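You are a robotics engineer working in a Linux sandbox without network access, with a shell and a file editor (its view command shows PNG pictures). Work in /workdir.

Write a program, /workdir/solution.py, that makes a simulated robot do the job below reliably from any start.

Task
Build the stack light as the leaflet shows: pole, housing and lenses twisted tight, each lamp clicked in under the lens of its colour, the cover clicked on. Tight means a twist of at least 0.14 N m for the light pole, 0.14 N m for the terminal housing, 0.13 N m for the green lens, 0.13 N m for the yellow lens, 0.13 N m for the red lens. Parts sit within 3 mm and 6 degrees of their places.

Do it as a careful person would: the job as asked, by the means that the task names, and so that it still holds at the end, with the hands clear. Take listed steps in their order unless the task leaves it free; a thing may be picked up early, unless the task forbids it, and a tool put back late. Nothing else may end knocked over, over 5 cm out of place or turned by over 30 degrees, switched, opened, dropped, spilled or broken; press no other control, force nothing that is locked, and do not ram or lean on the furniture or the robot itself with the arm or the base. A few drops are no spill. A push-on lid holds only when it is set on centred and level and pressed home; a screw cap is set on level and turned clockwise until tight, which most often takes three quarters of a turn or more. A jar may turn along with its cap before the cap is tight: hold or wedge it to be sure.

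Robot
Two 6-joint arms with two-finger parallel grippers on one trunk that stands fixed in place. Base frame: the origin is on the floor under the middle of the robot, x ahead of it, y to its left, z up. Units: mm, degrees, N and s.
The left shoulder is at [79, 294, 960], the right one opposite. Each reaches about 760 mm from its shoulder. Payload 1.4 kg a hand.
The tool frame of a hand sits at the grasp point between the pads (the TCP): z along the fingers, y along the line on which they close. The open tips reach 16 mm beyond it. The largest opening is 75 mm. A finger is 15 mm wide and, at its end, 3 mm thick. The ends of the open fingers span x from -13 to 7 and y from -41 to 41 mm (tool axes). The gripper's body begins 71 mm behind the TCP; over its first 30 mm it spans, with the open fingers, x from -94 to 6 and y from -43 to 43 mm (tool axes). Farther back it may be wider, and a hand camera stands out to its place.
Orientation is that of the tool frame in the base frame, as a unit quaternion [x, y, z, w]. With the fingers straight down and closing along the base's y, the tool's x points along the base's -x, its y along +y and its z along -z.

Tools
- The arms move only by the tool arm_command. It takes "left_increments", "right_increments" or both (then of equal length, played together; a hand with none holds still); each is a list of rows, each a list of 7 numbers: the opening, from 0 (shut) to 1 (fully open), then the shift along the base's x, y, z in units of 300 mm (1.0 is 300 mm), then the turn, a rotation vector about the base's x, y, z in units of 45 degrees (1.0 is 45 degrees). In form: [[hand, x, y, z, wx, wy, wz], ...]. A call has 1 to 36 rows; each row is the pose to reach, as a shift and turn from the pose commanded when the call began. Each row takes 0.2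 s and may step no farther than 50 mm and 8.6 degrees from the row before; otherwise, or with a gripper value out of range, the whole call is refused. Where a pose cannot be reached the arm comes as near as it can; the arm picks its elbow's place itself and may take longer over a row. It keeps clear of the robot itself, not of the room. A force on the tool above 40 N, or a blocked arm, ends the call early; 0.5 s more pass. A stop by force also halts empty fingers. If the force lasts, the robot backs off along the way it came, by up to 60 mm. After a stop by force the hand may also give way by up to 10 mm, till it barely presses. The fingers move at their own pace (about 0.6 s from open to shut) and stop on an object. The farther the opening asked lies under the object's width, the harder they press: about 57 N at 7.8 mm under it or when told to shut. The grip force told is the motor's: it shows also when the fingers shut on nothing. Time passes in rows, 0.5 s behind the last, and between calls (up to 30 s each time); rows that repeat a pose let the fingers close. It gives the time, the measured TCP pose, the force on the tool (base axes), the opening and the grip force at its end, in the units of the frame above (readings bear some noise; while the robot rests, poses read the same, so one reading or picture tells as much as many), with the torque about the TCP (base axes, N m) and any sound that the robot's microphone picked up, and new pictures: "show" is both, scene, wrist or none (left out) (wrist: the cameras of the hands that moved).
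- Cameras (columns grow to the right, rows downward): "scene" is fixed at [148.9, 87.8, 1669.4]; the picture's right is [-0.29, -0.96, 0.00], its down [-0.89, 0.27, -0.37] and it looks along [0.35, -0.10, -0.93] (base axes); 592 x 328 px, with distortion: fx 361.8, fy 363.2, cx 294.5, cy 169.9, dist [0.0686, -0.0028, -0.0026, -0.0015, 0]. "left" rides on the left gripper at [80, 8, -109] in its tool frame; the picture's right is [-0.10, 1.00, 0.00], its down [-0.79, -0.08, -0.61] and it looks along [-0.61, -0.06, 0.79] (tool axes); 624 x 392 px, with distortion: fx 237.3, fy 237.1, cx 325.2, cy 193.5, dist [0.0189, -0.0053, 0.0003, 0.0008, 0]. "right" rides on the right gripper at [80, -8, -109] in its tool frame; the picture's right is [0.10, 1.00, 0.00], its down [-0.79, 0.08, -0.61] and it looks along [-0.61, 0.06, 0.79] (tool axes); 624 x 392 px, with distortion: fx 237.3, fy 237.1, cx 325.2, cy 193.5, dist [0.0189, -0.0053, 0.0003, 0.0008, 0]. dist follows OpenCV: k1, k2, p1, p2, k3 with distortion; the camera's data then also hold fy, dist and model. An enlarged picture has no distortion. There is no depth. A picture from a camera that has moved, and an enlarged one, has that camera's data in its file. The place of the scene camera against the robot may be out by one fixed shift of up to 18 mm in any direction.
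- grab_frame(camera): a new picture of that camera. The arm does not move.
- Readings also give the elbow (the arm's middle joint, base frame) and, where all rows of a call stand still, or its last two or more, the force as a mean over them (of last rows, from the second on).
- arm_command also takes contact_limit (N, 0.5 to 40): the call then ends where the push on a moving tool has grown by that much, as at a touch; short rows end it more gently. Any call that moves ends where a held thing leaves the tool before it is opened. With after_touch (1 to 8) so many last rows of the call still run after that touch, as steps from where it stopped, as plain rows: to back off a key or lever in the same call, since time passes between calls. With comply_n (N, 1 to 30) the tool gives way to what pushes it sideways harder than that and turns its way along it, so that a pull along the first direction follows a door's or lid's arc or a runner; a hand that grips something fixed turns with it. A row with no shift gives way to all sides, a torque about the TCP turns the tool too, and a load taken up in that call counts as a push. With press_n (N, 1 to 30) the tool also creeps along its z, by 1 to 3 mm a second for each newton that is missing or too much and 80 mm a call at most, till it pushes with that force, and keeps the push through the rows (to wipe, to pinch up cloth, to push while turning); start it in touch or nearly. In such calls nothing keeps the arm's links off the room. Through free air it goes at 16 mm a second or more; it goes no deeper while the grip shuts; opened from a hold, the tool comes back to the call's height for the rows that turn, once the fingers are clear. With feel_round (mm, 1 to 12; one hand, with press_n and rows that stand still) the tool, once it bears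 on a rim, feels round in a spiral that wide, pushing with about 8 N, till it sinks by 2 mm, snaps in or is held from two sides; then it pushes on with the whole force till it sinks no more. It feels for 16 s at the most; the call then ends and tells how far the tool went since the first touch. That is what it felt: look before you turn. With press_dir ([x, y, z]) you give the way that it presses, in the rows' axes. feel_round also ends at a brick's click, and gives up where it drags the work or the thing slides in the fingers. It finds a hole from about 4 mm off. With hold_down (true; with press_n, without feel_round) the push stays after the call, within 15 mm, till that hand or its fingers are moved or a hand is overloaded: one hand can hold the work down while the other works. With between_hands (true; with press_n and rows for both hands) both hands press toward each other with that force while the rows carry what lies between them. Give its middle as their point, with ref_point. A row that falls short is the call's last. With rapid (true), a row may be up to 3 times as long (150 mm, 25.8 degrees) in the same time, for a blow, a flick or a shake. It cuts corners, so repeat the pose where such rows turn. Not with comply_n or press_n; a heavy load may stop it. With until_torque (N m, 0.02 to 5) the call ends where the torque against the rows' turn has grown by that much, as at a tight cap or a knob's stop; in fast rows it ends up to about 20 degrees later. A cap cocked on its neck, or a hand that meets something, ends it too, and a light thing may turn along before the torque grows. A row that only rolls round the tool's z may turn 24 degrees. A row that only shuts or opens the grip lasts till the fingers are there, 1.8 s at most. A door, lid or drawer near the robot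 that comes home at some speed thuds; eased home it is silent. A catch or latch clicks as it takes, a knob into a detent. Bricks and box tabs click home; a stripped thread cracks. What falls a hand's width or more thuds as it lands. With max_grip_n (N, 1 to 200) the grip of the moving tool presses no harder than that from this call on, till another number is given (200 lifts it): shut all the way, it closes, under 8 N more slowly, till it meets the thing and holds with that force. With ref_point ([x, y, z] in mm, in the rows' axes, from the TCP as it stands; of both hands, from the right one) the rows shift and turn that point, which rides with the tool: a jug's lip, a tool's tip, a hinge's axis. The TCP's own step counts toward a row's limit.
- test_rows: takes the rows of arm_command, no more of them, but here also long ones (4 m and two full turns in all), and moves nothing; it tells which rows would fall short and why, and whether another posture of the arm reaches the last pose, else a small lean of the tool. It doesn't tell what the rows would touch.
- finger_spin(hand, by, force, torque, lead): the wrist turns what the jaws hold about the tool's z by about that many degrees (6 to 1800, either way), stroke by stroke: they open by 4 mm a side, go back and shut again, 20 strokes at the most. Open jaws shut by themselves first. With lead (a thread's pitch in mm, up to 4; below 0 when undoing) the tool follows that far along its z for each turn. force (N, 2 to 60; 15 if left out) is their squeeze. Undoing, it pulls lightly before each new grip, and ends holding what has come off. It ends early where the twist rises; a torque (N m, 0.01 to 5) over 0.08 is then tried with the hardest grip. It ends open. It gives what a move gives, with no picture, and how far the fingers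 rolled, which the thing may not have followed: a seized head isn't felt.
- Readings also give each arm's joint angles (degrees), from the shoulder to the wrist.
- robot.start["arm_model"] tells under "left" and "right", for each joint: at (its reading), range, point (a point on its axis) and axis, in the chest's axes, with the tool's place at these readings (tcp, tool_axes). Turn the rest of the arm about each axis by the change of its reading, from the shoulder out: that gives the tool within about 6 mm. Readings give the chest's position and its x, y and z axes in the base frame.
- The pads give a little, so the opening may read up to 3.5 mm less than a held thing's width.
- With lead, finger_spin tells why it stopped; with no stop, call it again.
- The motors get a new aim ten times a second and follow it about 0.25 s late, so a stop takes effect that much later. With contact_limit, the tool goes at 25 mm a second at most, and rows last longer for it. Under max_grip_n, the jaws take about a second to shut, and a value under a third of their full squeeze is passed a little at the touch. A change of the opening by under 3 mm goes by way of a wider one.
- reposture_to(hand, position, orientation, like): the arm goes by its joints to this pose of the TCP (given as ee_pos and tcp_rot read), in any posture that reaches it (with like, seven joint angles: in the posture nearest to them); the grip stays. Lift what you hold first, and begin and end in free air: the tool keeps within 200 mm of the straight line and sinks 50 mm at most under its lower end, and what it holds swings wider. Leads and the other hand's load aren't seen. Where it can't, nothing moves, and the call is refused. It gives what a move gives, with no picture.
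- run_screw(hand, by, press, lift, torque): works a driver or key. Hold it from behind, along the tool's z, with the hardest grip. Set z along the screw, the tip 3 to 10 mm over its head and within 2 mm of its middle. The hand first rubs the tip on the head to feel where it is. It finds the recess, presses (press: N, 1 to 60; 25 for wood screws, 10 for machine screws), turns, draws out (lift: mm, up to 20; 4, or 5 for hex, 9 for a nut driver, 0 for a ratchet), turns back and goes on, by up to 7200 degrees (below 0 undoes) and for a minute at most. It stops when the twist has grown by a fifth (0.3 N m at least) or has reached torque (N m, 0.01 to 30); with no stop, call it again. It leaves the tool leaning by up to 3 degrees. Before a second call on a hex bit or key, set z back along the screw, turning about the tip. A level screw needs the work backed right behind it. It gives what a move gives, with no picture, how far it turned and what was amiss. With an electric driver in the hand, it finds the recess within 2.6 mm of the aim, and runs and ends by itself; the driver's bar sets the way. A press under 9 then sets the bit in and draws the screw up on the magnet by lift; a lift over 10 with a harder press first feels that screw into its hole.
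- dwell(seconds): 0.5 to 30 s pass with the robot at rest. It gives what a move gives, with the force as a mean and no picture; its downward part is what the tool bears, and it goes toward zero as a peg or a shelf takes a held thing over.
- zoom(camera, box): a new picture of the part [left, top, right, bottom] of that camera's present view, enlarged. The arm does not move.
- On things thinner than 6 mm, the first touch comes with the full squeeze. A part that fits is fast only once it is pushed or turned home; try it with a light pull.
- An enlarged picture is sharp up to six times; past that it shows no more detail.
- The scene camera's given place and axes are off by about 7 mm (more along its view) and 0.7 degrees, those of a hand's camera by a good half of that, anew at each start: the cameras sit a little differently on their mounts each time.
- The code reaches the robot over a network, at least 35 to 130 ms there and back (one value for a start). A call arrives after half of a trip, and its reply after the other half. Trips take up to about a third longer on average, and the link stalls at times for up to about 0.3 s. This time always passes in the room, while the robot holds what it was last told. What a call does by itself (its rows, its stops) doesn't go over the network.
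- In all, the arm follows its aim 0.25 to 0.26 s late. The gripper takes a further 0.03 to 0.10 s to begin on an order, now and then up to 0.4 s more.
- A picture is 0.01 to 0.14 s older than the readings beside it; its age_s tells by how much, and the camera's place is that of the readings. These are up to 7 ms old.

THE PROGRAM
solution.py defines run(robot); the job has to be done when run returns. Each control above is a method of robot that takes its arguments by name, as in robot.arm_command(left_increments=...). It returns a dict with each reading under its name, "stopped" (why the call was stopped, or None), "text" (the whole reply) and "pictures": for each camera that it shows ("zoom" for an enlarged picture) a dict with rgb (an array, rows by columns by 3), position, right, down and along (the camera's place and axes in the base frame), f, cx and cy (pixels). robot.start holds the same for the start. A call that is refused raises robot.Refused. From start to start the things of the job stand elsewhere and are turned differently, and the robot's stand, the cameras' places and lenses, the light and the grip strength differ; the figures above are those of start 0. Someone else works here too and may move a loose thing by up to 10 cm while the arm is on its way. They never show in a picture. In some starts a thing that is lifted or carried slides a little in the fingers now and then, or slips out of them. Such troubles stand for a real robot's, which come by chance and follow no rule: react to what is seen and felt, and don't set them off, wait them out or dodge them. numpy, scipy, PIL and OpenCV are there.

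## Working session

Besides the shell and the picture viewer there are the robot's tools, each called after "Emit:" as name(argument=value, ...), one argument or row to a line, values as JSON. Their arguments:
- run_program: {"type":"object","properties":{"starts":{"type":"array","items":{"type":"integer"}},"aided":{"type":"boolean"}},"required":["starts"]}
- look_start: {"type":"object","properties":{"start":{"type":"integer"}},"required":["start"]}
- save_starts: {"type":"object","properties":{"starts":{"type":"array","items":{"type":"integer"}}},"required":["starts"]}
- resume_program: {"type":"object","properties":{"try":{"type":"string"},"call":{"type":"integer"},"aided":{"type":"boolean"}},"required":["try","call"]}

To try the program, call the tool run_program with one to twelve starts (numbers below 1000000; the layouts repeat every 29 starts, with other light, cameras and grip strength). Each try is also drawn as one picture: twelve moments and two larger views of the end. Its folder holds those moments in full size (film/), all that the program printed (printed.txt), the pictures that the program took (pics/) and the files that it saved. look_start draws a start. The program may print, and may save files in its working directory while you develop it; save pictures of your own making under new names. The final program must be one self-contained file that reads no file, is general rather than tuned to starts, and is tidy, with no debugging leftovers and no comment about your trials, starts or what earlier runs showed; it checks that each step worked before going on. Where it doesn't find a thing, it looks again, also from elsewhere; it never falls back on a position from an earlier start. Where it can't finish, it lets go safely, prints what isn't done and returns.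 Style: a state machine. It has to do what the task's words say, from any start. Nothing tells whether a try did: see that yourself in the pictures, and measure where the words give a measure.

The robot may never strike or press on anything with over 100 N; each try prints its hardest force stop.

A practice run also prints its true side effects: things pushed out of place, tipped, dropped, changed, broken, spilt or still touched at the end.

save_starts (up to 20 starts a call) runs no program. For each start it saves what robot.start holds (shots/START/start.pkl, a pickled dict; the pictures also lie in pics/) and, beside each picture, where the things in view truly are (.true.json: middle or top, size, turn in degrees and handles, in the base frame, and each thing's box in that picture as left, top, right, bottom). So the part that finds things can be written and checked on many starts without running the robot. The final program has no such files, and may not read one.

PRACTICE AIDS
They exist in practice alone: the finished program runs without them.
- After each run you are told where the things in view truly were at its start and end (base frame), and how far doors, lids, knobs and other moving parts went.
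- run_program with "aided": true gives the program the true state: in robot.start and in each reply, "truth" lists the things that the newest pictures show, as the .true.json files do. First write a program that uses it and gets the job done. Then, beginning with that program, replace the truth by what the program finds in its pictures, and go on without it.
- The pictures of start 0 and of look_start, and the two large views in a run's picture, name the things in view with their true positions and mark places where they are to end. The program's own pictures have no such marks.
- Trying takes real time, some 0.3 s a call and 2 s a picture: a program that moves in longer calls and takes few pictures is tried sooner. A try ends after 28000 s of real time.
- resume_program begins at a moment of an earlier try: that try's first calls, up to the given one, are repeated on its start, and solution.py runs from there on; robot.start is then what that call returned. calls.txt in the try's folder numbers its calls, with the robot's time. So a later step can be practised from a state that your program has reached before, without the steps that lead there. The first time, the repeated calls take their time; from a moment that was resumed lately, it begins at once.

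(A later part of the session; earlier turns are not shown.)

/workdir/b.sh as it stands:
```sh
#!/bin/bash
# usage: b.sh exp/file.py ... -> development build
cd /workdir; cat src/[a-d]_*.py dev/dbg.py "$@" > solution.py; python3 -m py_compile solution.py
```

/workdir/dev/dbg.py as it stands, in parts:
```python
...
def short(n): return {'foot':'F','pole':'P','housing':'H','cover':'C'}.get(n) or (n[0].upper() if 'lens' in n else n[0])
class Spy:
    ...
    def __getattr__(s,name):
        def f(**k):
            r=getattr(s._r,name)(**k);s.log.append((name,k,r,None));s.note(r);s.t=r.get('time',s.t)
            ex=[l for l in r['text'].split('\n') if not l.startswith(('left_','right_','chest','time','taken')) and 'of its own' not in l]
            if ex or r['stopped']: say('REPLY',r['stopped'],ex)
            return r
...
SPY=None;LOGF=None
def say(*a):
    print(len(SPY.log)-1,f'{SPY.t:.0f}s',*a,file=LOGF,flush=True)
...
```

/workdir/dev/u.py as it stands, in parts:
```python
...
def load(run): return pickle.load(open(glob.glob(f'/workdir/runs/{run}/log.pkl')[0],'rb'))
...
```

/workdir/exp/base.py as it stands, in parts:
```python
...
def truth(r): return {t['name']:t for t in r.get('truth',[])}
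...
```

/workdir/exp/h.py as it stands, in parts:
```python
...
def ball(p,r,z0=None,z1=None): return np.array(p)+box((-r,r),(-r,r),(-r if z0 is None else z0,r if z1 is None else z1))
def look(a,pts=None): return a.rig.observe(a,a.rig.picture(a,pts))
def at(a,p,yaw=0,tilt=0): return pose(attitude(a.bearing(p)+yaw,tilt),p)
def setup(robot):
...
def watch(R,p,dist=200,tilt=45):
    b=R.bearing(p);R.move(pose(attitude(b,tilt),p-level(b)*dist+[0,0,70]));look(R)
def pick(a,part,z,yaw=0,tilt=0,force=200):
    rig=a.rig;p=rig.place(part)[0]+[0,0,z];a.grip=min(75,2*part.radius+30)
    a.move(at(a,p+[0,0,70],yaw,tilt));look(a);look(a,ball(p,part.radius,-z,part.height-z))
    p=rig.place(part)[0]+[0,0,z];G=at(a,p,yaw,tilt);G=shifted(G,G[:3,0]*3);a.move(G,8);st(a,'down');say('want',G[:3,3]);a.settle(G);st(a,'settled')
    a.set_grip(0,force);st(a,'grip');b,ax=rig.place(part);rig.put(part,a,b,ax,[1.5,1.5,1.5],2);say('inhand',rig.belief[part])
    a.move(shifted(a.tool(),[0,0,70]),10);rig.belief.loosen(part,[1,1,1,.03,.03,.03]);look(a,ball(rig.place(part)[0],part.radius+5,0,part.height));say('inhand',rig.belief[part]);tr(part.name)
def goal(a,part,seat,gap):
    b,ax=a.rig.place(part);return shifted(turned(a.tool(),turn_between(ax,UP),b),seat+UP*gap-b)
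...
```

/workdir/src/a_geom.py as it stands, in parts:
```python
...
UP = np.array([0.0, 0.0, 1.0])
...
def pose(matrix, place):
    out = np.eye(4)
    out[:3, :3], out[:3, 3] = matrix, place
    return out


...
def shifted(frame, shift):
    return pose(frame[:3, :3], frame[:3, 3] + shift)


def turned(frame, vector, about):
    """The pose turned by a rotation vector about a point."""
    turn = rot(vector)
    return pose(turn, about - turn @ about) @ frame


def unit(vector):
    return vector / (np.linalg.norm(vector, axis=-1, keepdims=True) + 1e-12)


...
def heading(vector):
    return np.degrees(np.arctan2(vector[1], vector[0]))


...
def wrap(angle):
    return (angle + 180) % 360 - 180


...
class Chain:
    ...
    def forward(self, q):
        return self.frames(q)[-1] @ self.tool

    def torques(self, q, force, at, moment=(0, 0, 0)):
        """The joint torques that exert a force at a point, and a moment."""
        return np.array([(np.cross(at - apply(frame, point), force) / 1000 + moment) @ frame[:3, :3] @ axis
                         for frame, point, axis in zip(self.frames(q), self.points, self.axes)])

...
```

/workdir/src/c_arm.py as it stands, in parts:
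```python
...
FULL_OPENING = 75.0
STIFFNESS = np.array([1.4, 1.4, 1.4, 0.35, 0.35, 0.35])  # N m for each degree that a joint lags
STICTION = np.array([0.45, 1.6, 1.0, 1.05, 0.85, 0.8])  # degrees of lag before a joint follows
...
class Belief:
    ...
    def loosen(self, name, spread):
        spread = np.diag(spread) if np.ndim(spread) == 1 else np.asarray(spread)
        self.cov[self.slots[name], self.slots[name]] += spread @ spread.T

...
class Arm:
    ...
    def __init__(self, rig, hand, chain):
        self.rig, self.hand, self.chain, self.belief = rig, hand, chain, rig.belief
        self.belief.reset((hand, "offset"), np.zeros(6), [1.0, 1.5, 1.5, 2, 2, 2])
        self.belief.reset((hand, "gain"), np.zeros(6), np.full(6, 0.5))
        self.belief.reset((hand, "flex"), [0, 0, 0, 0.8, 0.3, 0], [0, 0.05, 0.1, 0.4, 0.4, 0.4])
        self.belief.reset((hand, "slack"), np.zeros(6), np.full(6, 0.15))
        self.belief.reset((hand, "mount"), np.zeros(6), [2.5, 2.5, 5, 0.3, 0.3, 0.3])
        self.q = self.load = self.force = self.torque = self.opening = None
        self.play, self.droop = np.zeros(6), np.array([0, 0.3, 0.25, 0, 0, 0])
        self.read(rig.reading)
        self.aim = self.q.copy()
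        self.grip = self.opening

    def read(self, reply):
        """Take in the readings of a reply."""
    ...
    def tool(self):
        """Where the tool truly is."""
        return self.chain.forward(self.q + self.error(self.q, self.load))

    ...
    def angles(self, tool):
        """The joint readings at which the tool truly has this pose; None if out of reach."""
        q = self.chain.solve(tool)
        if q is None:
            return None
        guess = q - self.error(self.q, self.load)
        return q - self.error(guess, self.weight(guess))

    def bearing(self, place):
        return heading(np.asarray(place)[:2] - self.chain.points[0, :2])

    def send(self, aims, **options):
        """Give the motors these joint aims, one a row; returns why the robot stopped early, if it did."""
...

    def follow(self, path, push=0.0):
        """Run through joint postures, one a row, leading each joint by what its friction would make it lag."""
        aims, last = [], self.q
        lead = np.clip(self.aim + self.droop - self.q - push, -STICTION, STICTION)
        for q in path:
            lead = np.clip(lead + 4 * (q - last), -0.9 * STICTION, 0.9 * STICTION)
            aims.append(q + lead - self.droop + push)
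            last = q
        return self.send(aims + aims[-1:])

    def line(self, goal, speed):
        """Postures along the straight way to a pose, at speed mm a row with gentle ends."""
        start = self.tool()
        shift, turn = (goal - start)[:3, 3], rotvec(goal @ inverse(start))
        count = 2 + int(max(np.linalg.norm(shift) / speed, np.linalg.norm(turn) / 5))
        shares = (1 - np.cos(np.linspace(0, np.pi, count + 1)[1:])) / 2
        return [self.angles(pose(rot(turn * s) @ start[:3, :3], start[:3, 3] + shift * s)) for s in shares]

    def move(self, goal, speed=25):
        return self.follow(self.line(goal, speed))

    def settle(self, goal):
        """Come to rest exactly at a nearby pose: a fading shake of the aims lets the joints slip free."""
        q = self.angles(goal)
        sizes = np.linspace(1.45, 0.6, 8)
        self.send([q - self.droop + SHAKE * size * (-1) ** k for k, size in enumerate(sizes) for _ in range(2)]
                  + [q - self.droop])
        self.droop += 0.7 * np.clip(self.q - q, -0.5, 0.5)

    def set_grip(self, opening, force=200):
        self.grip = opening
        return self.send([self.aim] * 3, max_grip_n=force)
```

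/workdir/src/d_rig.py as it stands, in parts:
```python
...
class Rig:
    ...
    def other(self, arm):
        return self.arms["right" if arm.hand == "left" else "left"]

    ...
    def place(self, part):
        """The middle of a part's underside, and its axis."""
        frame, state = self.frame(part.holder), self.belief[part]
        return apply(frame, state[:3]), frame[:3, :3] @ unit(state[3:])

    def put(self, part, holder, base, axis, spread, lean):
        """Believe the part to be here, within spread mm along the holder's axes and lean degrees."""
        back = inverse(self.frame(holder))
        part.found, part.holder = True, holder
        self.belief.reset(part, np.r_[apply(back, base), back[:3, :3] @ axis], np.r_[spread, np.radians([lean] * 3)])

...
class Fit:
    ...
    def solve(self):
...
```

```bash
cd /workdir; ls runs/008_start0 | head -5; ls runs/008_start0/film; cat shots/0/pics/000_scene.true.json | head -c 3000
```

```text
calls.txt
film
film.png
log.pkl
log.txt
00_0s.png
01_18s.png
02_37s.png
03_50s.png
04_64s.png
05_80s.png
06_95s.png
07_116s.png
08_131s.png
09_146s.png
10_177s.png
11_187s.png
{"time_s": 0.0, "things": [{"name": "light foot", "centre": [333.0, 150.0, 754.0], "size": [90.0, 90.0, 29.0], "yaw": -127.0, "tilt": 0, "foot_top_z": [740.0, 769.0], "box": [237, 223, 273, 260]}, {"name": "light pole", "centre": [416.0, 37.0, 769.0], "size": [25.0, 25.0, 59.0], "yaw": 146.0, "tilt": 0, "foot_top_z": [740.0, 799.0], "box": [283, 189, 294, 203]}, {"name": "terminal housing", "centre": [272.0, 39.0, 760.0], "size": [50.0, 50.0, 40.0], "yaw": 48.0, "tilt": 0, "foot_top_z": [740.0, 780.0], "box": [294, 240, 314, 262]}, {"name": "green lamp insert", "centre": [599.0, 5.0, 757.0], "size": [16.0, 16.0, 34.0], "yaw": -161.0, "tilt": 0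, "foot_top_z": [740.0, 774.0], "box": [278, 130, 284, 139]}, {"name": "green lens", "centre": [633.0, -168.0, 766.0], "size": [50.0, 50.0, 52.0], "yaw": -116.0, "tilt": 0, "foot_top_z": [740.0, 792.0], "box": [326, 95, 345, 119]}, {"name": "yellow lamp insert", "centre": [511.0, 44.0, 757.0], "size": [16.0, 16.0, 34.0], "yaw": 166.0, "tilt": 0, "foot_top_z": [740.0, 774.0], "box": [273, 162, 279, 170]}, {"name": "yellow lens", "centre": [357.0, -22.0, 766.0], "size": [50.0, 50.0, 52.0], "yaw": 17.0, "tilt": 0, "foot_top_z": [740.0, 792.0], "box": [307, 200, 327, 223]}, {"name": "red lamp insert", "centre": [610.0, 109.0, 757.0], "size": [16.0, 16.0, 34.0], "yaw": -72.0, "tilt": 0, "foot_top_z": [740.0, 774.0], "box": [241, 136, 247, 145]}, {"name": "red lens", "centre": [522.0, -34.0, 766.0], "size": [50.0, 50.0, 52.0], "yaw": -120.0, "tilt": 0, "foot_top_z": [740.0, 792.0], "box": [293, 142, 312, 166]}, {"name": "top cover", "centre": [371.0, 268.0, 747.0], "size": [50.0, 50.0, 15.0], "yaw": 165.0, "tilt": 0, "foot_top_z": [740.0, 755.0], "box": [195, 230, 216, 250]}, {"name": "guard post", "centre": [222.0, 319.0, 755.0], "size": [30.0, 30.0, 209.0], "yaw": -45.0, "tilt": 90, "foot_top_z": [740.0, 770.0], "box": [173, 286, 230, 329]}, {"name": "lamp holder", "centre": [488.0, -113.0, 747.0], "size": [136.0, 36.0, 14.0], "yaw": -45.0, "tilt": 0, "foot_top_z": [740.0, 754.0], "box": [316, 136, 350, 184]}, {"name": "stack light leaflet", "centre": [719.0, 280.0, 873.0], "size": [420.0, 193.0, 265.0], "yaw": -44.0, "tilt": 0, "foot_top_z": [740.0, 1005.0], "box": [50, -5, 244, 193]}]}
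```

View /workdir/runs/008_start0/film.png

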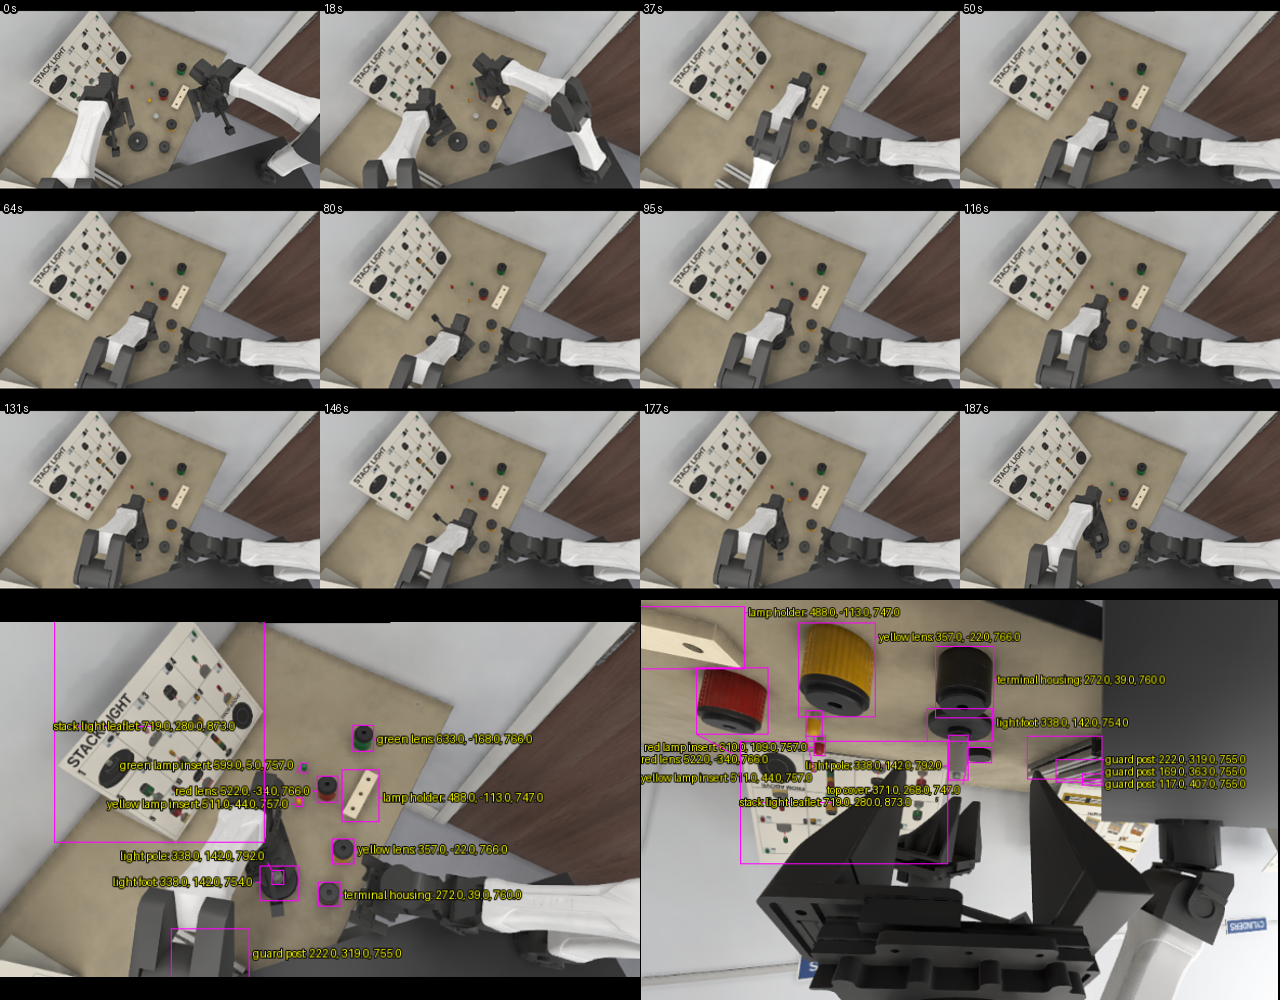

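```bash
cd /workdir; sed -i "s/and 'of its own' not in l\]/and 'of its own' not in l and 'joints allow' not in l]/" dev/dbg.py; grep -v REPLY runs/008_start0/log.txt | grep -E "truth| rel" | sed -n '18,80p' | sed -e "s/, {'foot_top_z'//g" | cut -c1-200
```

```text
40 66s pred rel [-0.2   0.16 25.59] [-0.25  0.12]
41 66s own rel [-0.03 -0.02 25.68] [-0.45  0.19]
42 66s other rel [-0.07  0.17 25.84] [-0.33  0.07]
43 67s pred rel [-0.25  0.21 25.69] [-0.28  0.09]
44 67s own rel [-0.03  0.07 25.75] [-0.58  0.06]
45 67s other rel [-0.04  0.2  25.84] [-0.48 -0.09]
47 70s  rel [ 0.32  0.47 25.51] [-0.12  0.02]
47 70s truth [('pole', [333.0, 150.0, 795.0], 59.0, 0: [765.0, 824.0]}), ('foot', [333.0, 150.0, 754.0], -127.0, 0: [740.0, 769.0]})]
49 73s  rel [ 0.16  0.43 25.44] [-0.15  0.35]
49 73s truth [('pole', [333.0, 150.0, 795.0], 30.0, 0: [765.0, 824.0]}), ('foot', [333.0, 150.0, 755.0], -127.0, 0: [740.0, 769.0]})]
51 75s  rel [ 6.56  8.68 27.87] [-2.37  3.51]
51 75s truth [('pole', [337.0, 159.0, 798.0], 32.0, 4: [767.0, 828.0]}), ('foot', [339.0, 157.0, 758.0], -116.0, 4: [739.0, 777.0]})]
53 78s  rel [ 6.75 10.51 27.31] [-2.16  2.73]
53 78s truth [('pole', [338.0, 161.0, 797.0], 32.0, 4: [767.0, 828.0]}), ('foot', [340.0, 159.0, 757.0], -113.0, 3: [739.0, 775.0]})]
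60 93s  rel [-10.97  11.83  26.59] [ 0.51 -2.87]
60 93s truth [('pole', [341.0, 155.0, 795.0], 12.0, 0: [765.0, 824.0]}), ('foot', [341.0, 155.0, 755.0], -114.0, 0: [740.0, 769.0]})]
62 95s  rel [-3.99 15.21 26.44] [ 0.55 -3.24]
62 95s truth [('pole', [341.0, 155.0, 794.0], -21.0, 0: [765.0, 824.0]}), ('foot', [341.0, 155.0, 755.0], -114.0, 0: [740.0, 769.0]})]
64 98s  rel [ 5.46 13.96 26.17] [-1.27 -2.5 ]
64 98s truth [('pole', [341.0, 153.0, 794.0], -55.0, 0: [765.0, 824.0]}), ('foot', [341.0, 153.0, 755.0], -112.0, 0: [740.0, 769.0]})]
66 100s  rel [13.03  8.99 25.9 ] [-2.17 -1.21]
66 100s truth [('pole', [337.0, 150.0, 794.0], -89.0, 0: [764.0, 824.0]}), ('foot', [337.0, 150.0, 755.0], -107.0, 0: [740.0, 769.0]})]
73 116s  rel [-11.35   8.42  26.15] [ 2.46 -1.41]
73 116s truth [('pole', [338.0, 150.0, 794.0], -123.0, 0: [764.0, 823.0]}), ('foot', [338.0, 150.0, 754.0], -105.0, 0: [740.0, 769.0]})]
75 118s  rel [-5.27 13.66 26.81] [ 1.03 -2.43]
75 118s truth [('pole', [339.0, 149.0, 794.0], -157.0, 0: [764.0, 823.0]}), ('foot', [339.0, 150.0, 755.0], -107.0, 0: [740.0, 769.0]})]
77 121s  rel [ 2.31  3.86 22.8 ] [-0.24 -1.  ]
77 121s truth [('pole', [339.0, 143.0, 794.0], 169.0, 0: [764.0, 823.0]}), ('foot', [339.0, 143.0, 755.0], -114.0, 0: [740.0, 769.0]})]
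79 123s  rel [ 2.24  3.73 22.65] [-0.5   0.05]
79 123s truth [('pole', [338.0, 142.0, 794.0], 134.0, 0: [764.0, 823.0]}), ('foot', [338.0, 142.0, 755.0], -116.0, 0: [740.0, 769.0]})]
86 138s  rel [ 0.32  0.48 23.79] [0.25 0.18]
86 138s truth [('pole', [338.0, 142.0, 793.0], 99.0, 0: [764.0, 823.0]}), ('foot', [338.0, 142.0, 754.0], -117.0, 0: [740.0, 769.0]})]
88 141s  rel [ 0.42  0.68 23.6 ] [0.03 0.27]
88 141s truth [('pole', [338.0, 142.0, 793.0], 65.0, 0: [763.0, 823.0]}), ('foot', [338.0, 142.0, 755.0], -117.0, 0: [740.0, 769.0]})]
90 144s  rel [ 0.79  1.39 23.12] [-0.17  0.28]
90 144s truth [('pole', [338.0, 142.0, 793.0], 30.0, 0: [763.0, 823.0]}), ('foot', [338.0, 142.0, 755.0], -117.0, 0: [740.0, 770.0]})]
92 146s  rel [ 1.36  2.17 22.56] [0.03 0.21]
92 146s truth [('pole', [338.0, 142.0, 793.0], -5.0, 0: [763.0, 822.0]}), ('foot', [338.0, 142.0, 754.0], -117.0, 0: [740.0, 769.0]})]
99 162s  rel [ 0.45  0.72 23.12] [0.18 0.03]
99 162s truth [('pole', [338.0, 142.0, 793.0], -39.0, 0: [763.0, 822.0]}), ('foot', [338.0, 142.0, 755.0], -117.0, 0: [740.0, 769.0]})]
101 164s  rel [ 0.82  1.27 22.7 ] [-0.14  0.01]
101 164s truth [('pole', [338.0, 142.0, 792.0], -74.0, 0: [763.0, 822.0]}), ('foot', [338.0, 142.0, 754.0], -117.0, 0: [740.0, 769.0]})]
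103 167s  rel [ 1.35  2.11 22.12] [-0.14  0.21]
103 167s truth [('pole', [338.0, 142.0, 792.0], -109.0, 0: [763.0, 822.0]}), ('foot', [338.0, 142.0, 754.0], -117.0, 0: [740.0, 769.0]})]
105 169s  rel [ 1.67  2.47 21.78] [-0.2   0.24]
105 169s truth [('pole', [338.0, 141.0, 792.0], -143.0, 0: [762.0, 822.0]}), ('foot', [338.0, 142.0, 755.0], -117.0, 0: [740.0, 769.0]})]
```

View /workdir/start0/pics/000_scene.png

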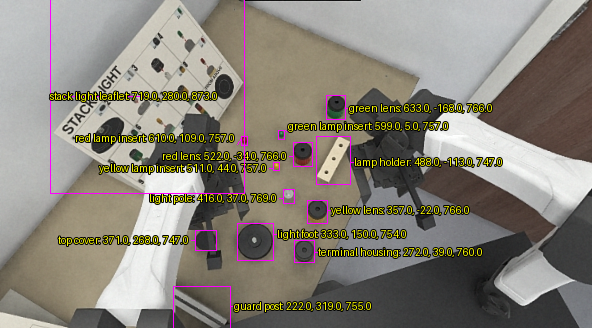

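```bash
cd /workdir; head -12 runs/008_start0/calls.txt | cut -c1-160; python3 - <<'E'
import re
s=open('src/c_arm.py').read()
a=s.index('    def follow(');b=s.index('    def line(')
s=s[:a]+'''    def bracing(self, q, press):
        """How far the aims must lie beyond the posture q for the tool to press down with this force."""
        return self.chain.torques(q, -press * UP, self.chain.forward(q)[:3, 3]) / STIFFNESS

    def follow(self, path, **options):
        """Run through joint postures, one a row, leading each joint by what its friction would make it lag."""
        aims, last = [], self.q
        lead = np.clip(self.aim + self.droop - self.q - self.bracing(self.q, self.press), -STICTION, STICTION)
        for q in path:
            lead = np.clip(lead + 4 * (q - last), -0.9 * STICTION, 0.9 * STICTION)
            aims.append(q + lead - self.droop + self.bracing(q, self.press))
            last = q
        return self.send(aims + aims[-1:], **options)

    def bear(self, press):
        """Change the downward push where the tool stands."""
        steps = np.linspace(self.press, press, 3 + int(abs(press - self.press) / 4))[1:]
        self.press = press
        return self.send([self.q - self.droop + self.bracing(self.q, step) for step in steps])

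'''+s[b:]
s=s.replace("        self.grip = self.opening\n","        self.grip, self.press = self.opening, 0.0\n")
open('src/c_arm.py','w').write(s)
E
cat >> dev/dbg.py <<'E'
import sys, types, io
class _P(pickle.Pickler):
    def persistent_id(s,o):
        if isinstance(o,Spy): return 'spy'
        if isinstance(o,type) and globals().get(o.__name__) is o and o.__module__==__name__: return 'c:'+o.__name__
class _U(pickle.Unpickler):
    def persistent_load(s,p): return SPY if p=='spy' else globals()[p[2:]]
def ckpt(obj,name):
    _P(open(f'ck_{name}.pkl','wb')).dump((obj,SPY.start,SPY.truth));say('CKPT',name)
def restore(run,name):
    obj,SPY.start,SPY.truth=_U(open(f'/workdir/runs/{run}/ck_{name}.pkl','rb')).load();return obj
E
cat >> exp/h.py <<'E'
def tq(*ns): return ' '.join(f"{short(n)}{[int(v) for v in SPY.truth[n]['centre']]}y{SPY.truth[n]['yaw']:.0f}t{SPY.truth[n]['tilt']}" for n in ns)
SEAT={'foot':20,'pole':50,'housing':34,'lens':46}
def seat_of(rig,part,under):
    b,ax=rig.place(under);return b+ax*(under.height-8.2 if part.kind=='lamp' else SEAT[under.kind])
def gap(rig,part,under): return rig.place(part)[0]-seat_of(rig,part,under)
def sm(a): return f"F{a.force} M{a.torque} lag{a.aim-a.q-a.bracing(a.q,a.press)+a.droop} op{a.opening}"
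def seeall(a,part,under,own=True):
    rig=a.rig;s=seat_of(rig,part,under);pts=np.vstack([ball(s,30,-30,part.height+10)])
    if own: look(a,pts)
    look(rig.other(a),pts)
def offer(a,part,under,yaw,tilt,high,low,rest):
    rig=a.rig;seat=lambda:seat_of(rig,part,under);z=(a.tool()[:3,3]-rig.place(part)[0])[2]
    T=a.tool();a.move(shifted(T,[0,0,max(0,seat()[2]+high+z+5-T[2,3])*.5]))
    G=at(a,seat()+[0,0,high+z+5],yaw,tilt);d=unit((a.tool()-G)[:3,3]*[1,1,0]);a.move(shifted(G,d*70));a.move(G,12);look(a)
    a.move(goal(a,part,seat(),high),8)
    for g in(high,low+1,low,low,rest):
        rig.belief.loosen(part,[.2,.2,.2,.005,.005,.005]);seeall(a,part,under);say('gap',gap(rig,part,under),np.degrees(rig.place(part)[1][:2]))
        if gap(rig,part,under)[2]>g+8: a.move(goal(a,part,seat(),g+4),5)
        a.settle(goal(a,part,seat(),g))
    rig.belief.loosen(part,[.2,.2,.2,.005,.005,.005]);seeall(a,part,under);say('set gap',gap(rig,part,under),np.degrees(rig.place(part)[1][:2]),sm(a),tq(part.name,'foot'))
def release(a,part,under):
    rig=a.rig;a.bear(0);a.set_grip(min(75,2*part.radius+25));rig.put(part,under,*rig.place(part),[.3,.3,1],.5)
def stroke(a,part,under,z,press,y0=100,y1=-100,n=2,**opt):
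    rig=a.rig;foot=rig.parts['foot']
    if part.holder is not a:
        p=rig.place(part)[0]+UP*z;y=wrap(heading(-a.tool()[:3,0])-a.bearing(p))
        a.follow([a.angles(at(a,p,v)) for v in np.linspace(y,y0,2+int(abs(y-y0)/16))],rapid=True)
        rig.belief.loosen(foot,[1,1,0,0,0,0]);seeall(a,part,under);p=rig.place(part)[0]+UP*z
        G=at(a,p,y0);a.settle(shifted(G,G[:3,0]*3));a.set_grip(0)
        rig.belief.loosen(foot,[1,1,0,0,0,0]);seeall(a,part,under)
    else: rig.put(part,under,*rig.place(part),[.3,.3,.5],.5)
    a.bear(press);say('start',gap(rig,part,under),sm(a),tq(part.name,under.name,'foot'))
    G=a.tool();c=rig.place(part)[0];ys=np.linspace(0,y1-y0,n+1)
    for u,v in zip(ys,ys[1:]):
        a.follow([a.angles(shifted(turned(G,[0,0,d],c),UP*d/180)) for d in np.linspace(u,v,2+int(abs(u-v)/6.5))[1:]],**opt)
        rig.belief.loosen(foot,[2,2,.1,.005,.005,0]);rig.belief.loosen(part,[0,0,.7,0,0,0]);seeall(a,part,under,False)
        say('turn',press,f'{v:.0f}',gap(rig,part,under),sm(a),tq(part.name,under.name,'foot'))
    a.bear(0);a.set_grip(min(75,2*part.radius+25));rig.put(foot,None,rig.place(foot)[0]*[1,1,0]+UP*740,UP,[1,1,.05],.05)
E
cat > exp/e5.py <<'E'
def main(robot):
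    rig,L,R=setup(robot);P=rig.parts;foot,pole=P['foot'],P['pole']
    watch(R,rig.place(foot)[0]+[0,0,50])
    pick(L,pole,38)
    offer(L,pole,foot,100,0,16,11,5)
    for k in range(5): stroke(L,pole,foot,38,5)
    ckpt(rig,'a')
    for F in(5,10,15,20,25): stroke(L,pole,foot,38,F,60,-60,4)
    L.move(shifted(L.tool(),[0,0,70]),10)
    ckpt(rig,'b')
E
./b.sh exp/h.py exp/e5.py
```

```text
1 3.3 s arm_command
2 3.4 s grab_frame
3 9.1 s arm_command
4 9.1 s grab_frame
5 13.8 s arm_command
6 13.9 s grab_frame
7 18.5 s arm_command
8 18.6 s grab_frame
9 21.4 s arm_command
10 21.6 s grab_frame
11 22.0 s zoom
12 22.1 s zoom
```

Emit:
run_program(
  starts=[0],
  aided=true,
)

```text
start 0: the program ran to its end; ended at 313 s after 198 calls; force stops 0; side effects: none; picture: runs/009_start0/film.png
truly, at the start (base frame, mm): light foot middle [333.0, 150.0, 754.0], turned -127.0 degrees; light pole middle [416.0, 37.0, 769.0], turned 146.0 degrees; terminal housing middle [272.0, 39.0, 760.0], turned 48.0 degrees; green lamp insert middle [599.0, 5.0, 757.0], turned -161.0 degrees; green lens middle [633.0, -168.0, 766.0], turned -116.0 degrees; yellow lamp insert middle [511.0, 44.0, 757.0], turned 166.0 degrees; yellow lens middle [357.0, -22.0, 766.0], turned 17.0 degrees; red lamp insert middle [610.0, 109.0, 757.0], turned -72.0 degrees; red lens middle [522.0, -34.0, 766.0], turned -120.0 degrees; top cover middle [371.0, 268.0, 747.0], turned 165.0 degrees; guard post middle [222.0, 319.0, 755.0], turned -45.0 degrees; lamp holder middle [488.0, -113.0, 747.0], turned -45.0 degrees; stack light leaflet middle [719.0, 280.0, 873.0], turned -44.0 degrees
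truly, at the end (base frame, mm): light foot middle [323.0, 147.0, 754.0], turned -68.0 degrees; light pole middle [323.0, 147.0, 790.0], turned -46.0 degrees; terminal housing middle [272.0, 39.0, 760.0], turned 48.0 degrees; green lamp insert middle [599.0, 5.0, 757.0], turned -161.0 degrees; green lens middle [633.0, -168.0, 766.0], turned -116.0 degrees; yellow lamp insert middle [511.0, 44.0, 757.0], turned 166.0 degrees; yellow lens middle [357.0, -22.0, 766.0], turned 17.0 degrees; red lamp insert middle [610.0, 109.0, 757.0], turned -72.0 degrees; red lens middle [522.0, -34.0, 766.0], turned -120.0 degrees; top cover middle [371.0, 268.0, 747.0], turned 165.0 degrees; guard post middle [222.0, 319.0, 755.0], turned -45.0 degrees; guard post middle [169.0, 363.0, 755.0], turned -45.0 degrees; lamp holder middle [488.0, -113.0, 747.0], turned -45.0 degrees; guard post middle [117.0, 407.0, 755.0], turned -45.0 degrees; stack light leaflet middle [719.0, 280.0, 873.0], turned -44.0 degrees
```

```bash
cd /workdir; grep -v " obs " runs/009_start0/log.txt | sed -e 's/  */ /g' | cut -c1-210 | tail -62
```

```text
0 0s fing 1.0
0 0s fing 0.9
11 21s fing 0.7883597883597884
12 21s fing 0.9627659574468085
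18 31s down left [414.82 36.48 783.02] z [ 0.33 -0.25] yaw -36.3 lag [ 0.19 1.49 1.09 -1.05 0.35 0.21] F [0.4 0.4 0.6] M [0. 0.04 0.01] op 54.9 0.0
18 31s want [413.92 38.71 778.01]
19 35s settled left [413.12 38.37 775.88] z [-0.38 0.21] yaw -36.3 lag [ 0.07 -0.87 0.26 -0.38 0.11 -0.02] F [ 1.6 -1.1 -0.7] M [ 0.01 -0.02 0.02] op 54.9 0.1
20 36s grip left [413.17 38.43 775.85] z [-0.36 0.2 ] yaw -36.3 lag [ 0.1 -0.85 0.22 -0.34 0.1 -0.02] F [ 2.1 -1.2 0.5] M [0.06 0.05 0.01] op 23.9 57.2
20 36s inhand [-3.69 0.69 35.82 0.01 -0. -1. ]
22 39s inhand [-3.69 0.69 35.82 0.01 -0. -1. ]
22 39s truth [('pole', [415.0, 37.0, 834.0], 146.0, 0, {'foot_top_z': [805.0, 864.0]})]
29 50s gap [-0.81 1.8 16.85] [-0.21 -0.86]
32 54s gap [-0.88 0.48 16.57] [-0.28 -0.5 ]
35 59s gap [-1.9 1.43 11.35] [-0.16 -0.13]
38 64s gap [0.39 0.02 7.84] [ 0.13 -0.22]
41 68s gap [ 0.13 -0.15 11.52] [-0.12 0.08]
44 73s set gap [-0.02 0.19 5.79] [ 0.13 -0.06] F[ 1.1 -0.5 -1.8] M[-0.09 -0.18 0.02] lag[ 0.02 -0. 0.06 -0.1 -0.03 -0.03] op23.9 P[333, 150, 795]y-106t0 F[333, 150, 755]y-127t0
45 75s start [-0.02 0.19 5.79] F[-0.8 0.3 -0.9] M[ 0.01 -0.24 0. ] lag[ 0.08 -0.1 0.01 -0.08 -0.23 -0. ] op23.9 P[333, 150, 795]y-106t0 F[333, 150, 755]y-127t0 F[333, 150, 755]y-127t0
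47 79s turn 5 -100 [0.08 0.09 5.36] F[-2.8 1.1 5.2] M[-0.02 -0.06 0.05] lag[ 0.6 1.25 -0.63 0.23 1.22 -1.17] op23.9 P[333, 151, 794]y155t0 F[333, 151, 754]y-128t0 F[333, 151, 754]y-128t0
49 83s turn 5 -200 [0.1 0.18 4.76] F[ 1.7 -0.3 3.9] M[-0.07 0.01 0.06] lag[ 0.51 -1.41 1.13 -1.09 -0.45 -1.29] op23.9 P[333, 150, 794]y55t0 F[333, 150, 754]y-128t0 F[333, 150, 754]y-128t0
59 100s start [0.05 0.05 4.86] F[ 0.7 -0.3 2.6] M[ 0.04 -0.01 0.01] lag[ 0. 0.02 -0.07 0.02 -0.09 -0. ] op23.6 P[333, 150, 794]y55t0 F[333, 150, 754]y-128t0 F[333, 150, 754]y-128t0
61 104s turn 5 -100 [0.05 0.04 4.47] F[-2.7 0.8 5.3] M[ 0.09 -0.26 0.04] lag[ 0.34 1.01 -0.31 0.17 0.75 -1.3 ] op23.9 P[333, 151, 793]y-44t0 F[333, 150, 754]y-128t0 F[333, 150, 754]y-128t0
63 108s turn 5 -200 [0.05 0.05 3.92] F[ 1.3 -0.2 3.8] M[-0.29 -0.18 0.06] lag[ 0.42 -1.37 0.94 -0.83 0.62 -1.73] op23.9 P[333, 150, 793]y-143t0 F[333, 150, 755]y-128t0 F[333, 150, 755]y-128t0
73 126s start [0.04 0.03 3.92] F[ 0.1 -0.1 2.5] M[ 0.03 -0.01 0.01] lag[-0. -0.04 -0.03 0. -0.1 -0. ] op23.6 P[333, 151, 793]y-144t0 F[333, 151, 754]y-128t0 F[333, 151, 754]y-128t0
75 130s turn 5 -100 [0.04 0.03 3.5 ] F[-0.9 0.6 5.9] M[-0.01 0.04 0.06] lag[ 0.28 1.15 -0.48 0.26 0.58 -1.43] op23.6 P[333, 151, 793]y117t0 F[333, 151, 754]y-128t0 F[333, 151, 754]y-128t0
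77 134s turn 5 -200 [0.04 0.03 2.99] F[-0.3 -0.2 4.8] M[-0.2 -0.29 0.02] lag[ 0.5 -1.28 0.92 -0.96 -0.19 -1.25] op23.6 P[333, 151, 792]y17t0 F[333, 151, 755]y-128t0 F[333, 151, 755]y-128t0
87 151s start [0.03 0.02 2.99] F[-1.1 0. 2.9] M[0.02 0.09 0.01] lag[ 0.04 -0.06 0.01 -0.01 -0.06 0. ] op23.6 P[333, 151, 792]y17t0 F[333, 151, 754]y-128t0 F[333, 151, 754]y-128t0
89 155s turn 5 -100 [0.03 0.02 2.6 ] F[-3.1 0.9 5.5] M[ 0.21 -0.27 0.05] lag[ 0.2 0.98 -0.22 0.13 -0.35 -1.51] op23.6 P[333, 151, 792]y-82t0 F[333, 151, 754]y-128t0 F[333, 151, 754]y-128t0
91 160s turn 5 -200 [0.04 0.02 2.06] F[-0.3 0.9 6.1] M[-0.36 -0.25 0.02] lag[ 0.47 -1.45 1.07 -0.87 -0.19 -1.96] op23.6 P[333, 150, 791]y178t0 F[333, 151, 755]y-128t0 F[333, 151, 755]y-128t0
101 177s start [0.03 0.02 2.04] F[0.2 0.9 2.9] M[-0.03 -0.01 0. ] lag[ 0.1 -0.07 0.01 -0. -0.09 0.1 ] op23.6 P[333, 150, 791]y178t0 F[333, 151, 754]y-128t0 F[333, 151, 754]y-128t0
103 181s turn 5 -100 [0.03 0.02 1.57] F[-2.3 1.5 6.1] M[-0.14 -0.01 0.02] lag[ 0.38 1.25 -0.56 0.31 0.37 -1.17] op23.6 P[333, 150, 791]y79t0 F[333, 151, 754]y-128t0 F[333, 151, 754]y-128t0
105 185s turn 5 -200 [0.03 0.02 1.1 ] F[1.1 1.2 4. ] M[-0.3 -0.16 0.05] lag[ 0.45 -1.33 1.04 -0.93 -0.51 -1.78] op23.6 P[333, 150, 790]y-21t0 F[333, 150, 755]y-128t0 F[333, 150, 755]y-128t0
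107 188s CKPT a
115 201s start [0.05 0.04 0.97] F[-0.4 0.5 1.7] M[-0.14 -0.01 0.03] lag[ 0.17 -0.03 0.02 -0.02 -0.07 -0. ] op23.6 P[333, 150, 790]y-21t0 F[333, 150, 754]y-128t0 F[333, 150, 754]y-128t0
117 203s turn 5 -30 [0.05 0.05 0.74] F[-1.2 1.1 4.9] M[0.14 0.19 0.04] lag[ 0.44 1.33 -0.81 0.66 0.25 -1.56] op23.6 P[333, 150, 790]y-50t0 F[333, 150, 754]y-128t0 F[333, 150, 754]y-128t0
119 205s turn 5 -60 [0.05 0.05 0.79] F[-1.6 1.3 4.3] M[-0.12 -0.02 0.07] lag[ 0.53 1.28 -0.61 0.49 0.66 -1.22] op23.6 P[333, 150, 790]y-80t0 F[333, 150, 754]y-128t0 F[333, 150, 754]y-128t0
121 207s turn 5 -90 [0.05 0.05 0.72] F[ 2.6 -1.8 4.5] M[0.01 0.28 0.3 ] lag[ 0.56 -1.6 1.33 -1.28 0.66 -2.82] op23.6 P[333, 149, 790]y-109t0 F[333, 149, 754]y-130t0 F[333, 149, 754]y-130t0
123 209s turn 5 -120 [0.05 0.06 0.65] F[ 1.3 -1.3 4.5] M[-0.16 0.12 0.41] lag[ 0.56 -1.42 1.28 -0.88 1.06 -3.68] op23.9 P[333, 146, 790]y-137t0 F[333, 146, 754]y-159t0 F[333, 146, 754]y-159t0
133 224s start [0.05 0.06 0.55] F[ 0.3 -1.2 6.1] M[ 0.14 0.13 -0.02] lag[ 0.18 -0.07 -0.05 0.09 -0.18 -0.02] op23.6 P[333, 147, 790]y-137t0 F[333, 146, 754]y-159t0 F[333, 146, 754]y-159t0
135 226s turn 10 -30 [0.06 0.06 0.48] F[-0.3 -0.6 9. ] M[0.01 0.05 0.51] lag[ 0.9 1.13 -0.52 0.75 0.34 -4.02] op23.6 P[336, 146, 790]y-156t0 F[336, 146, 754]y-178t0 F[336, 146, 754]y-178t0
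137 228s turn 10 -60 [0.06 0.06 0.7 ] F[-2.9 -0.3 8.8] M[-0.03 -0.17 0.48] lag[ 0.3 0.94 -0.09 0.72 0.99 -4.16] op23.6 P[335, 141, 790]y173t0 F[335, 141, 754]y152t0 F[335, 141, 754]y152t0
139 230s turn 10 -90 [0.06 0.06 0.71] F[ 2.7 -2.6 7. ] M[0.01 0.11 0.5 ] lag[ 0.25 -1.16 0.71 -0.6 1.09 -4.1 ] op23.6 P[331, 143, 790]y144t0 F[331, 143, 754]y122t0 F[331, 143, 754]y122t0
141 232s turn 10 -120 [0.06 0.06 0.66] F[-0.2 -3.9 9.5] M[-0.05 0.02 0.52] lag[ 0.3 -1.36 1.15 -1.16 1.1 -4. ] op23.9 P[331, 142, 790]y114t0 F[331, 142, 754]y92t0 F[331, 142, 754]y92t0
151 248s start [0.06 0.06 0.54] F[ 1.5 0.8 11.5] M[0.08 0.02 0.09] lag[ 0.09 -0.1 -0.06 0.14 -0.26 -0.01] op23.6 P[331, 142, 790]y114t0 F[331, 142, 754]y92t0 F[331, 142, 754]y92t0
153 250s turn 15 -30 [0.06 0.07 0.42] F[-1.3 1. 15.2] M[ 0.06 -0.12 0.71] lag[ 0.75 0.98 -0.33 0.05 -0.34 -5.02] op23.6 P[331, 140, 790]y90t0 F[331, 140, 754]y69t0 F[331, 140, 754]y69t0
155 252s turn 15 -60 [0.06 0.07 0.68] F[-1.8 0.5 15.4] M[ 0.11 -0.05 0.66] lag[ 0.69 0.88 -0.22 -0.99 0.19 -5.12] op23.9 P[326, 142, 790]y65t0 F[326, 142, 754]y43t0 F[326, 142, 754]y43t0
157 254s turn 15 -90 [0.06 0.07 0.67] F[ 2.7 -1.8 12.2] M[ 0.12 -0.04 0.6 ] lag[ 0.44 -1.09 0.44 -1.1 0.22 -4.82] op23.6 P[325, 143, 790]y49t0 F[325, 143, 754]y27t0 F[325, 143, 754]y27t0
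159 256s turn 15 -120 [0.06 0.07 0.62] F[ 1.4 -2.2 14.6] M[0.02 0.07 0.68] lag[ 0.61 -1.2 0.59 -1.27 -0.21 -4.76] op23.6 P[327, 147, 790]y20t0 F[327, 147, 754]y-2t0 F[327, 147, 754]y-2t0
169 273s start [0.07 0.07 0.55] F[-0.4 1.8 15.6] M[ 0.1 -0.05 0.02] lag[ 0. -0.17 -0.07 0.18 -0.26 -0.02] op23.6 P[327, 147, 790]y20t0 F[327, 147, 754]y-2t0 F[327, 147, 754]y-2t0
171 274s turn 20 -30 [0.07 0.08 0.39] F[-0.2 0.9 18.6] M[-0.02 -0.05 0.63] lag[ 1.24 0.27 0.28 -0.04 0.34 -4.33] op23.6 P[327, 147, 790]y20t0 F[327, 147, 754]y-2t0 F[327, 147, 754]y-2t0
173 276s turn 20 -60 [0.07 0.08 0.63] F[ 0.1 0.7 15.1] M[-0.09 -0.04 0.71] lag[ 1.02 -0.1 -0.19 0.31 0.45 -5.07] op23.9 P[327, 147, 790]y19t0 F[327, 147, 754]y-3t0 F[327, 147, 754]y-3t0
175 279s turn 20 -90 [0.07 0.08 0.65] F[ 2.5 -3.3 15. ] M[-0.03 0.07 0.71] lag[ 0.52 -1.86 0.88 -0.19 0.85 -5.4 ] op23.6 P[325, 146, 790]y5t0 F[325, 146, 754]y-17t0 F[325, 146, 754]y-17t0
177 281s turn 20 -120 [0.07 0.08 0.6 ] F[ 0.5 -2.8 14. ] M[-0.13 -0.03 0.71] lag[ 0.65 -1.85 0.96 -0.41 0.87 -5.28] op23.6 P[325, 149, 790]y-24t0 F[325, 149, 754]y-45t0 F[325, 149, 754]y-45t0
187 298s start [0.07 0.08 0.5 ] F[ 1.2 1. 19.1] M[-0.04 -0.03 0.03] lag[ 0.08 -0.24 0.01 0.12 -0.3 0.07] op23.6 P[325, 149, 790]y-24t0 F[325, 149, 754]y-46t0 F[325, 149, 754]y-46t0
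189 300s turn 25 -30 [0.07 0.08 0.38] F[ 1.4 1.6 21.9] M[-0.03 -0.06 0.7 ] lag[ 1.21 0.41 -0.22 0.35 0.39 -5.12] op23.6 P[325, 149, 790]y-24t0 F[325, 149, 754]y-46t0 F[325, 149, 754]y-46t0
191 302s turn 25 -60 [0.07 0.08 0.62] F[ 0.5 0.4 19.1] M[-0.11 0.02 0.67] lag[ 1.02 -0.21 -0.48 -0.24 0.43 -4.68] op23.9 P[325, 149, 790]y-24t0 F[325, 149, 754]y-46t0 F[325, 149, 754]y-46t0
193 304s turn 25 -90 [0.07 0.08 0.63] F[ 2.5 -1.2 17.9] M[-0.19 0.16 0.42] lag[ 0.62 -2.03 0.35 0.54 0.38 -3.38] op23.6 P[325, 149, 790]y-24t0 F[325, 149, 754]y-46t0 F[325, 149, 754]y-46t0
195 306s turn 25 -120 [0.07 0.08 0.62] F[ 2.2 -2.8 17. ] M[0. 0.22 0.76] lag[ 0.62 -1.99 0.34 0.74 0.87 -4.93] op23.6 P[323, 147, 790]y-46t0 F[323, 147, 754]y-67t0 F[323, 147, 754]y-67t0
198 313s CKPT b
198 313s real 393.29118967056274 cpu 22.030622926
```

```bash
cd /workdir; sed -i 's/0.35, 0.35, 0.35\])  # N m/0.35, 0.2, 0.17])  # N m/' src/c_arm.py
python3 - <<'E'
s=open('/workdir/exp/h.py').read()
s=s.replace("""tq(part.name,under.name,'foot'))
    a.bear(0);a.set_grip(min(75,2*part.radius+25));rig.put(foot,None,rig.place(foot)[0]*[1,1,0]+UP*740,UP,[1,1,.05],.05)
""","""tq(part.name,under.name,'foot'));m=a.torque[2]
        if m>.3: break
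    a.bear(0);a.set_grip(min(75,2*part.radius+25));rig.put(foot,None,rig.place(foot)[0]*[1,1,0]+UP*740,UP,[1,1,.05],.05);return m
def click(a,part,under,Fs):
    rig=a.rig
    for F in Fs:
        a.bear(F);rig.belief.loosen(part,[.5,.5,1,.01,.01,.01]);seeall(a,part,under);say('push',F,gap(rig,part,under),sm(a),tq(part.name,under.name,'foot'))
        if any('click' in l[2]['text'] for l in SPY.log[-3:]): break
    release(a,part,under);a.move(shifted(a.tool(),-a.tool()[:3,2]*45),10);seeall(a,part,under);say('done',gap(rig,part,under),tq(part.name))
""")
open('/workdir/exp/h.py','w').write(s)
E
cat > exp/e6.py <<'E'
def main(robot):
    rig=restore('009_start0','b');L,R=rig.arms['left'],rig.arms['right'];P=rig.parts;foot,pole,H=P['foot'],P['pole'],P['housing']
    watch(R,rig.place(foot)[0]+[0,0,110],260,55)
    pick(L,H,22,-90)
    offer(L,H,pole,100,0,16,11,5)
    for k in range(7):
        if stroke(L,H,pole,22,5,n=2 if k<4 else 4)>.3: break
    L.move(shifted(L.tool(),[0,0,60]),10)
    ckpt(rig,'c')
    lamp,lens=P['yellow lamp'],P['yellow lens']
    pick(L,lamp,28,0,22)
    offer(L,lamp,H,0,22,8,3,-2)
    ckpt(rig,'d')
    click(L,lamp,H,[3,6,9,12,16,20,25])
    ckpt(rig,'e')
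    L.move(at(L,[360,40,920]))
    pick(L,lens,30,0,0)
    offer(L,lens,H,100,0,34,9,1)
    ckpt(rig,'f')
    for k in range(3):
        if stroke(L,lens,H,30,5,n=8)>.3: break
    L.move(shifted(L.tool(),[0,0,60]),10)
    ckpt(rig,'g')
    C=P['cover'];L.move(at(L,[380,280,920]))
    pick(L,C,19,0,0)
    offer(L,C,lens,0,0,14,9,3)
    ckpt(rig,'h')
    click(L,C,lens,[3,6,9,12,16,20,25])
E
./b.sh exp/h.py exp/e6.py
```

```text
(no output)
```

Emit:
resume_program(
  try="009_start0",
  call=198,
  aided=true,
)

```text
start 0: the program ran to its end; ended at 331 s after 12 calls; force stops 0; side effects: light housing is still touched; picture: runs/010_start0/film.png
truly, at the start (base frame, mm): light foot middle [333.0, 150.0, 754.0], turned -127.0 degrees; light pole middle [416.0, 37.0, 769.0], turned 146.0 degrees; terminal housing middle [272.0, 39.0, 760.0], turned 48.0 degrees; green lamp insert middle [599.0, 5.0, 757.0], turned -161.0 degrees; green lens middle [633.0, -168.0, 766.0], turned -116.0 degrees; yellow lamp insert middle [511.0, 44.0, 757.0], turned 166.0 degrees; yellow lens middle [357.0, -22.0, 766.0], turned 17.0 degrees; red lamp insert middle [610.0, 109.0, 757.0], turned -72.0 degrees; red lens middle [522.0, -34.0, 766.0], turned -120.0 degrees; top cover middle [371.0, 268.0, 747.0], turned 165.0 degrees; guard post middle [222.0, 319.0, 755.0], turned -45.0 degrees; lamp holder middle [488.0, -113.0, 747.0], turned -45.0 degrees; stack light leaflet middle [719.0, 280.0, 873.0], turned -44.0 degrees
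truly, at the end (base frame, mm): light foot middle [323.0, 147.0, 754.0], turned -68.0 degrees; light pole middle [323.0, 147.0, 790.0], turned -46.0 degrees; terminal housing middle [272.0, 40.0, 837.0], turned 49.0 degrees; green lamp insert middle [599.0, 5.0, 757.0], turned -161.0 degrees; green lens middle [633.0, -168.0, 766.0], turned -116.0 degrees; yellow lamp insert middle [511.0, 44.0, 757.0], turned 166.0 degrees; yellow lens middle [357.0, -22.0, 766.0], turned 17.0 degrees; red lamp insert middle [610.0, 109.0, 757.0], turned -72.0 degrees; red lens middle [522.0, -34.0, 766.0], turned -120.0 degrees; top cover middle [371.0, 268.0, 747.0], turned 165.0 degrees; lamp holder middle [488.0, -113.0, 747.0], turned -45.0 degrees; guard post middle [222.0, 319.0, 755.0], turned -45.0 degrees; guard post middle [169.0, 363.0, 755.0], turned -45.0 degrees
ts}, **options)["stopped"]
              ~~~~~~~~~~~~~^^^^^^^^^^^^^^^^^^^^^^^^^^^^^^^^^^^^^^^^^^^^^^^^^^^^^^^^^^^^^^^^^^^^^
  File "solution.py", line 605, in call
    reply = getattr(self.robot, control)(**arguments)
  File "solution.py", line 804, in f
    r=getattr(s._r,name)(**k);s.log.append((name,k,r,None));s.note(r);s.t=r.get('time',s.t)
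           ~~~~~~~~~~~~^^
Refused: row 17 steps farther than a row can; nothing moved
```

```bash
cd /workdir; python3 - <<'E'
s=open('src/c_arm.py').read()
a=s.index('    def line(');b=s.index('    def move(')
s=s[:a]+'''    def line(self, goal, speed):
        """Postures along the straight way to a pose, at speed mm a row with gentle ends."""
        end = self.angles(goal)
        start, stop = self.chain.forward(self.q)[:3, 3], self.chain.forward(end)[:3, 3]
        count = 2 + int(max(np.linalg.norm(stop - start) / speed, abs(end - self.q).max() / 5))
        shares = (1 - np.cos(np.linspace(0, np.pi, count + 1)[1:])) / 2
        return [self.chain.solve(pose(self.chain.forward(self.q + (end - self.q) * s)[:3, :3], start + (stop - start) * s))
                for s in shares]

'''+s[b:]
open('src/c_arm.py','w').write(s)
E
./b.sh exp/h.py exp/e6.py
```

```text
(no output)
```

Emit:
resume_program(
  try="009_start0",
  call=198,
  aided=true,
)

```text
start 0: the program ran to its end; ended at 801 s after 334 calls; force stops 0; side effects: none; picture: runs/011_start0/film.png
truly, at the start (base frame, mm): light foot middle [333.0, 150.0, 754.0], turned -127.0 degrees; light pole middle [416.0, 37.0, 769.0], turned 146.0 degrees; terminal housing middle [272.0, 39.0, 760.0], turned 48.0 degrees; green lamp insert middle [599.0, 5.0, 757.0], turned -161.0 degrees; green lens middle [633.0, -168.0, 766.0], turned -116.0 degrees; yellow lamp insert middle [511.0, 44.0, 757.0], turned 166.0 degrees; yellow lens middle [357.0, -22.0, 766.0], turned 17.0 degrees; red lamp insert middle [610.0, 109.0, 757.0], turned -72.0 degrees; red lens middle [522.0, -34.0, 766.0], turned -120.0 degrees; top cover middle [371.0, 268.0, 747.0], turned 165.0 degrees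; guard post middle [222.0, 319.0, 755.0], turned -45.0 degrees; lamp holder middle [488.0, -113.0, 747.0], turned -45.0 degrees; stack light leaflet middle [719.0, 280.0, 873.0], turned -44.0 degrees
truly, at the end (base frame, mm): light foot middle [319.0, 149.0, 754.0], turned -119.0 degrees; light pole middle [319.0, 149.0, 790.0], turned -97.0 degrees; terminal housing middle [319.0, 149.0, 830.0], turned -166.0 degrees; green lamp insert middle [599.0, 5.0, 757.0], turned -161.0 degrees; green lens middle [633.0, -168.0, 766.0], turned -116.0 degrees; yellow lens middle [319.0, 148.0, 870.0], turned -101.0 degrees; red lamp insert middle [610.0, 109.0, 757.0], turned -72.0 degrees; red lens middle [522.0, -34.0, 766.0], turned -120.0 degrees; top cover middle [318.0, 149.0, 898.0], turned 141.0 degrees; guard post middle [222.0, 319.0, 755.0], turned -45.0 degrees; guard post middle [169.0, 363.0, 755.0], turned -45.0 degrees; lamp holder middle [488.0, -113.0, 747.0], turned -45.0 degrees; stack light leaflet middle [719.0, 280.0, 873.0], turned -44.0 degrees
```

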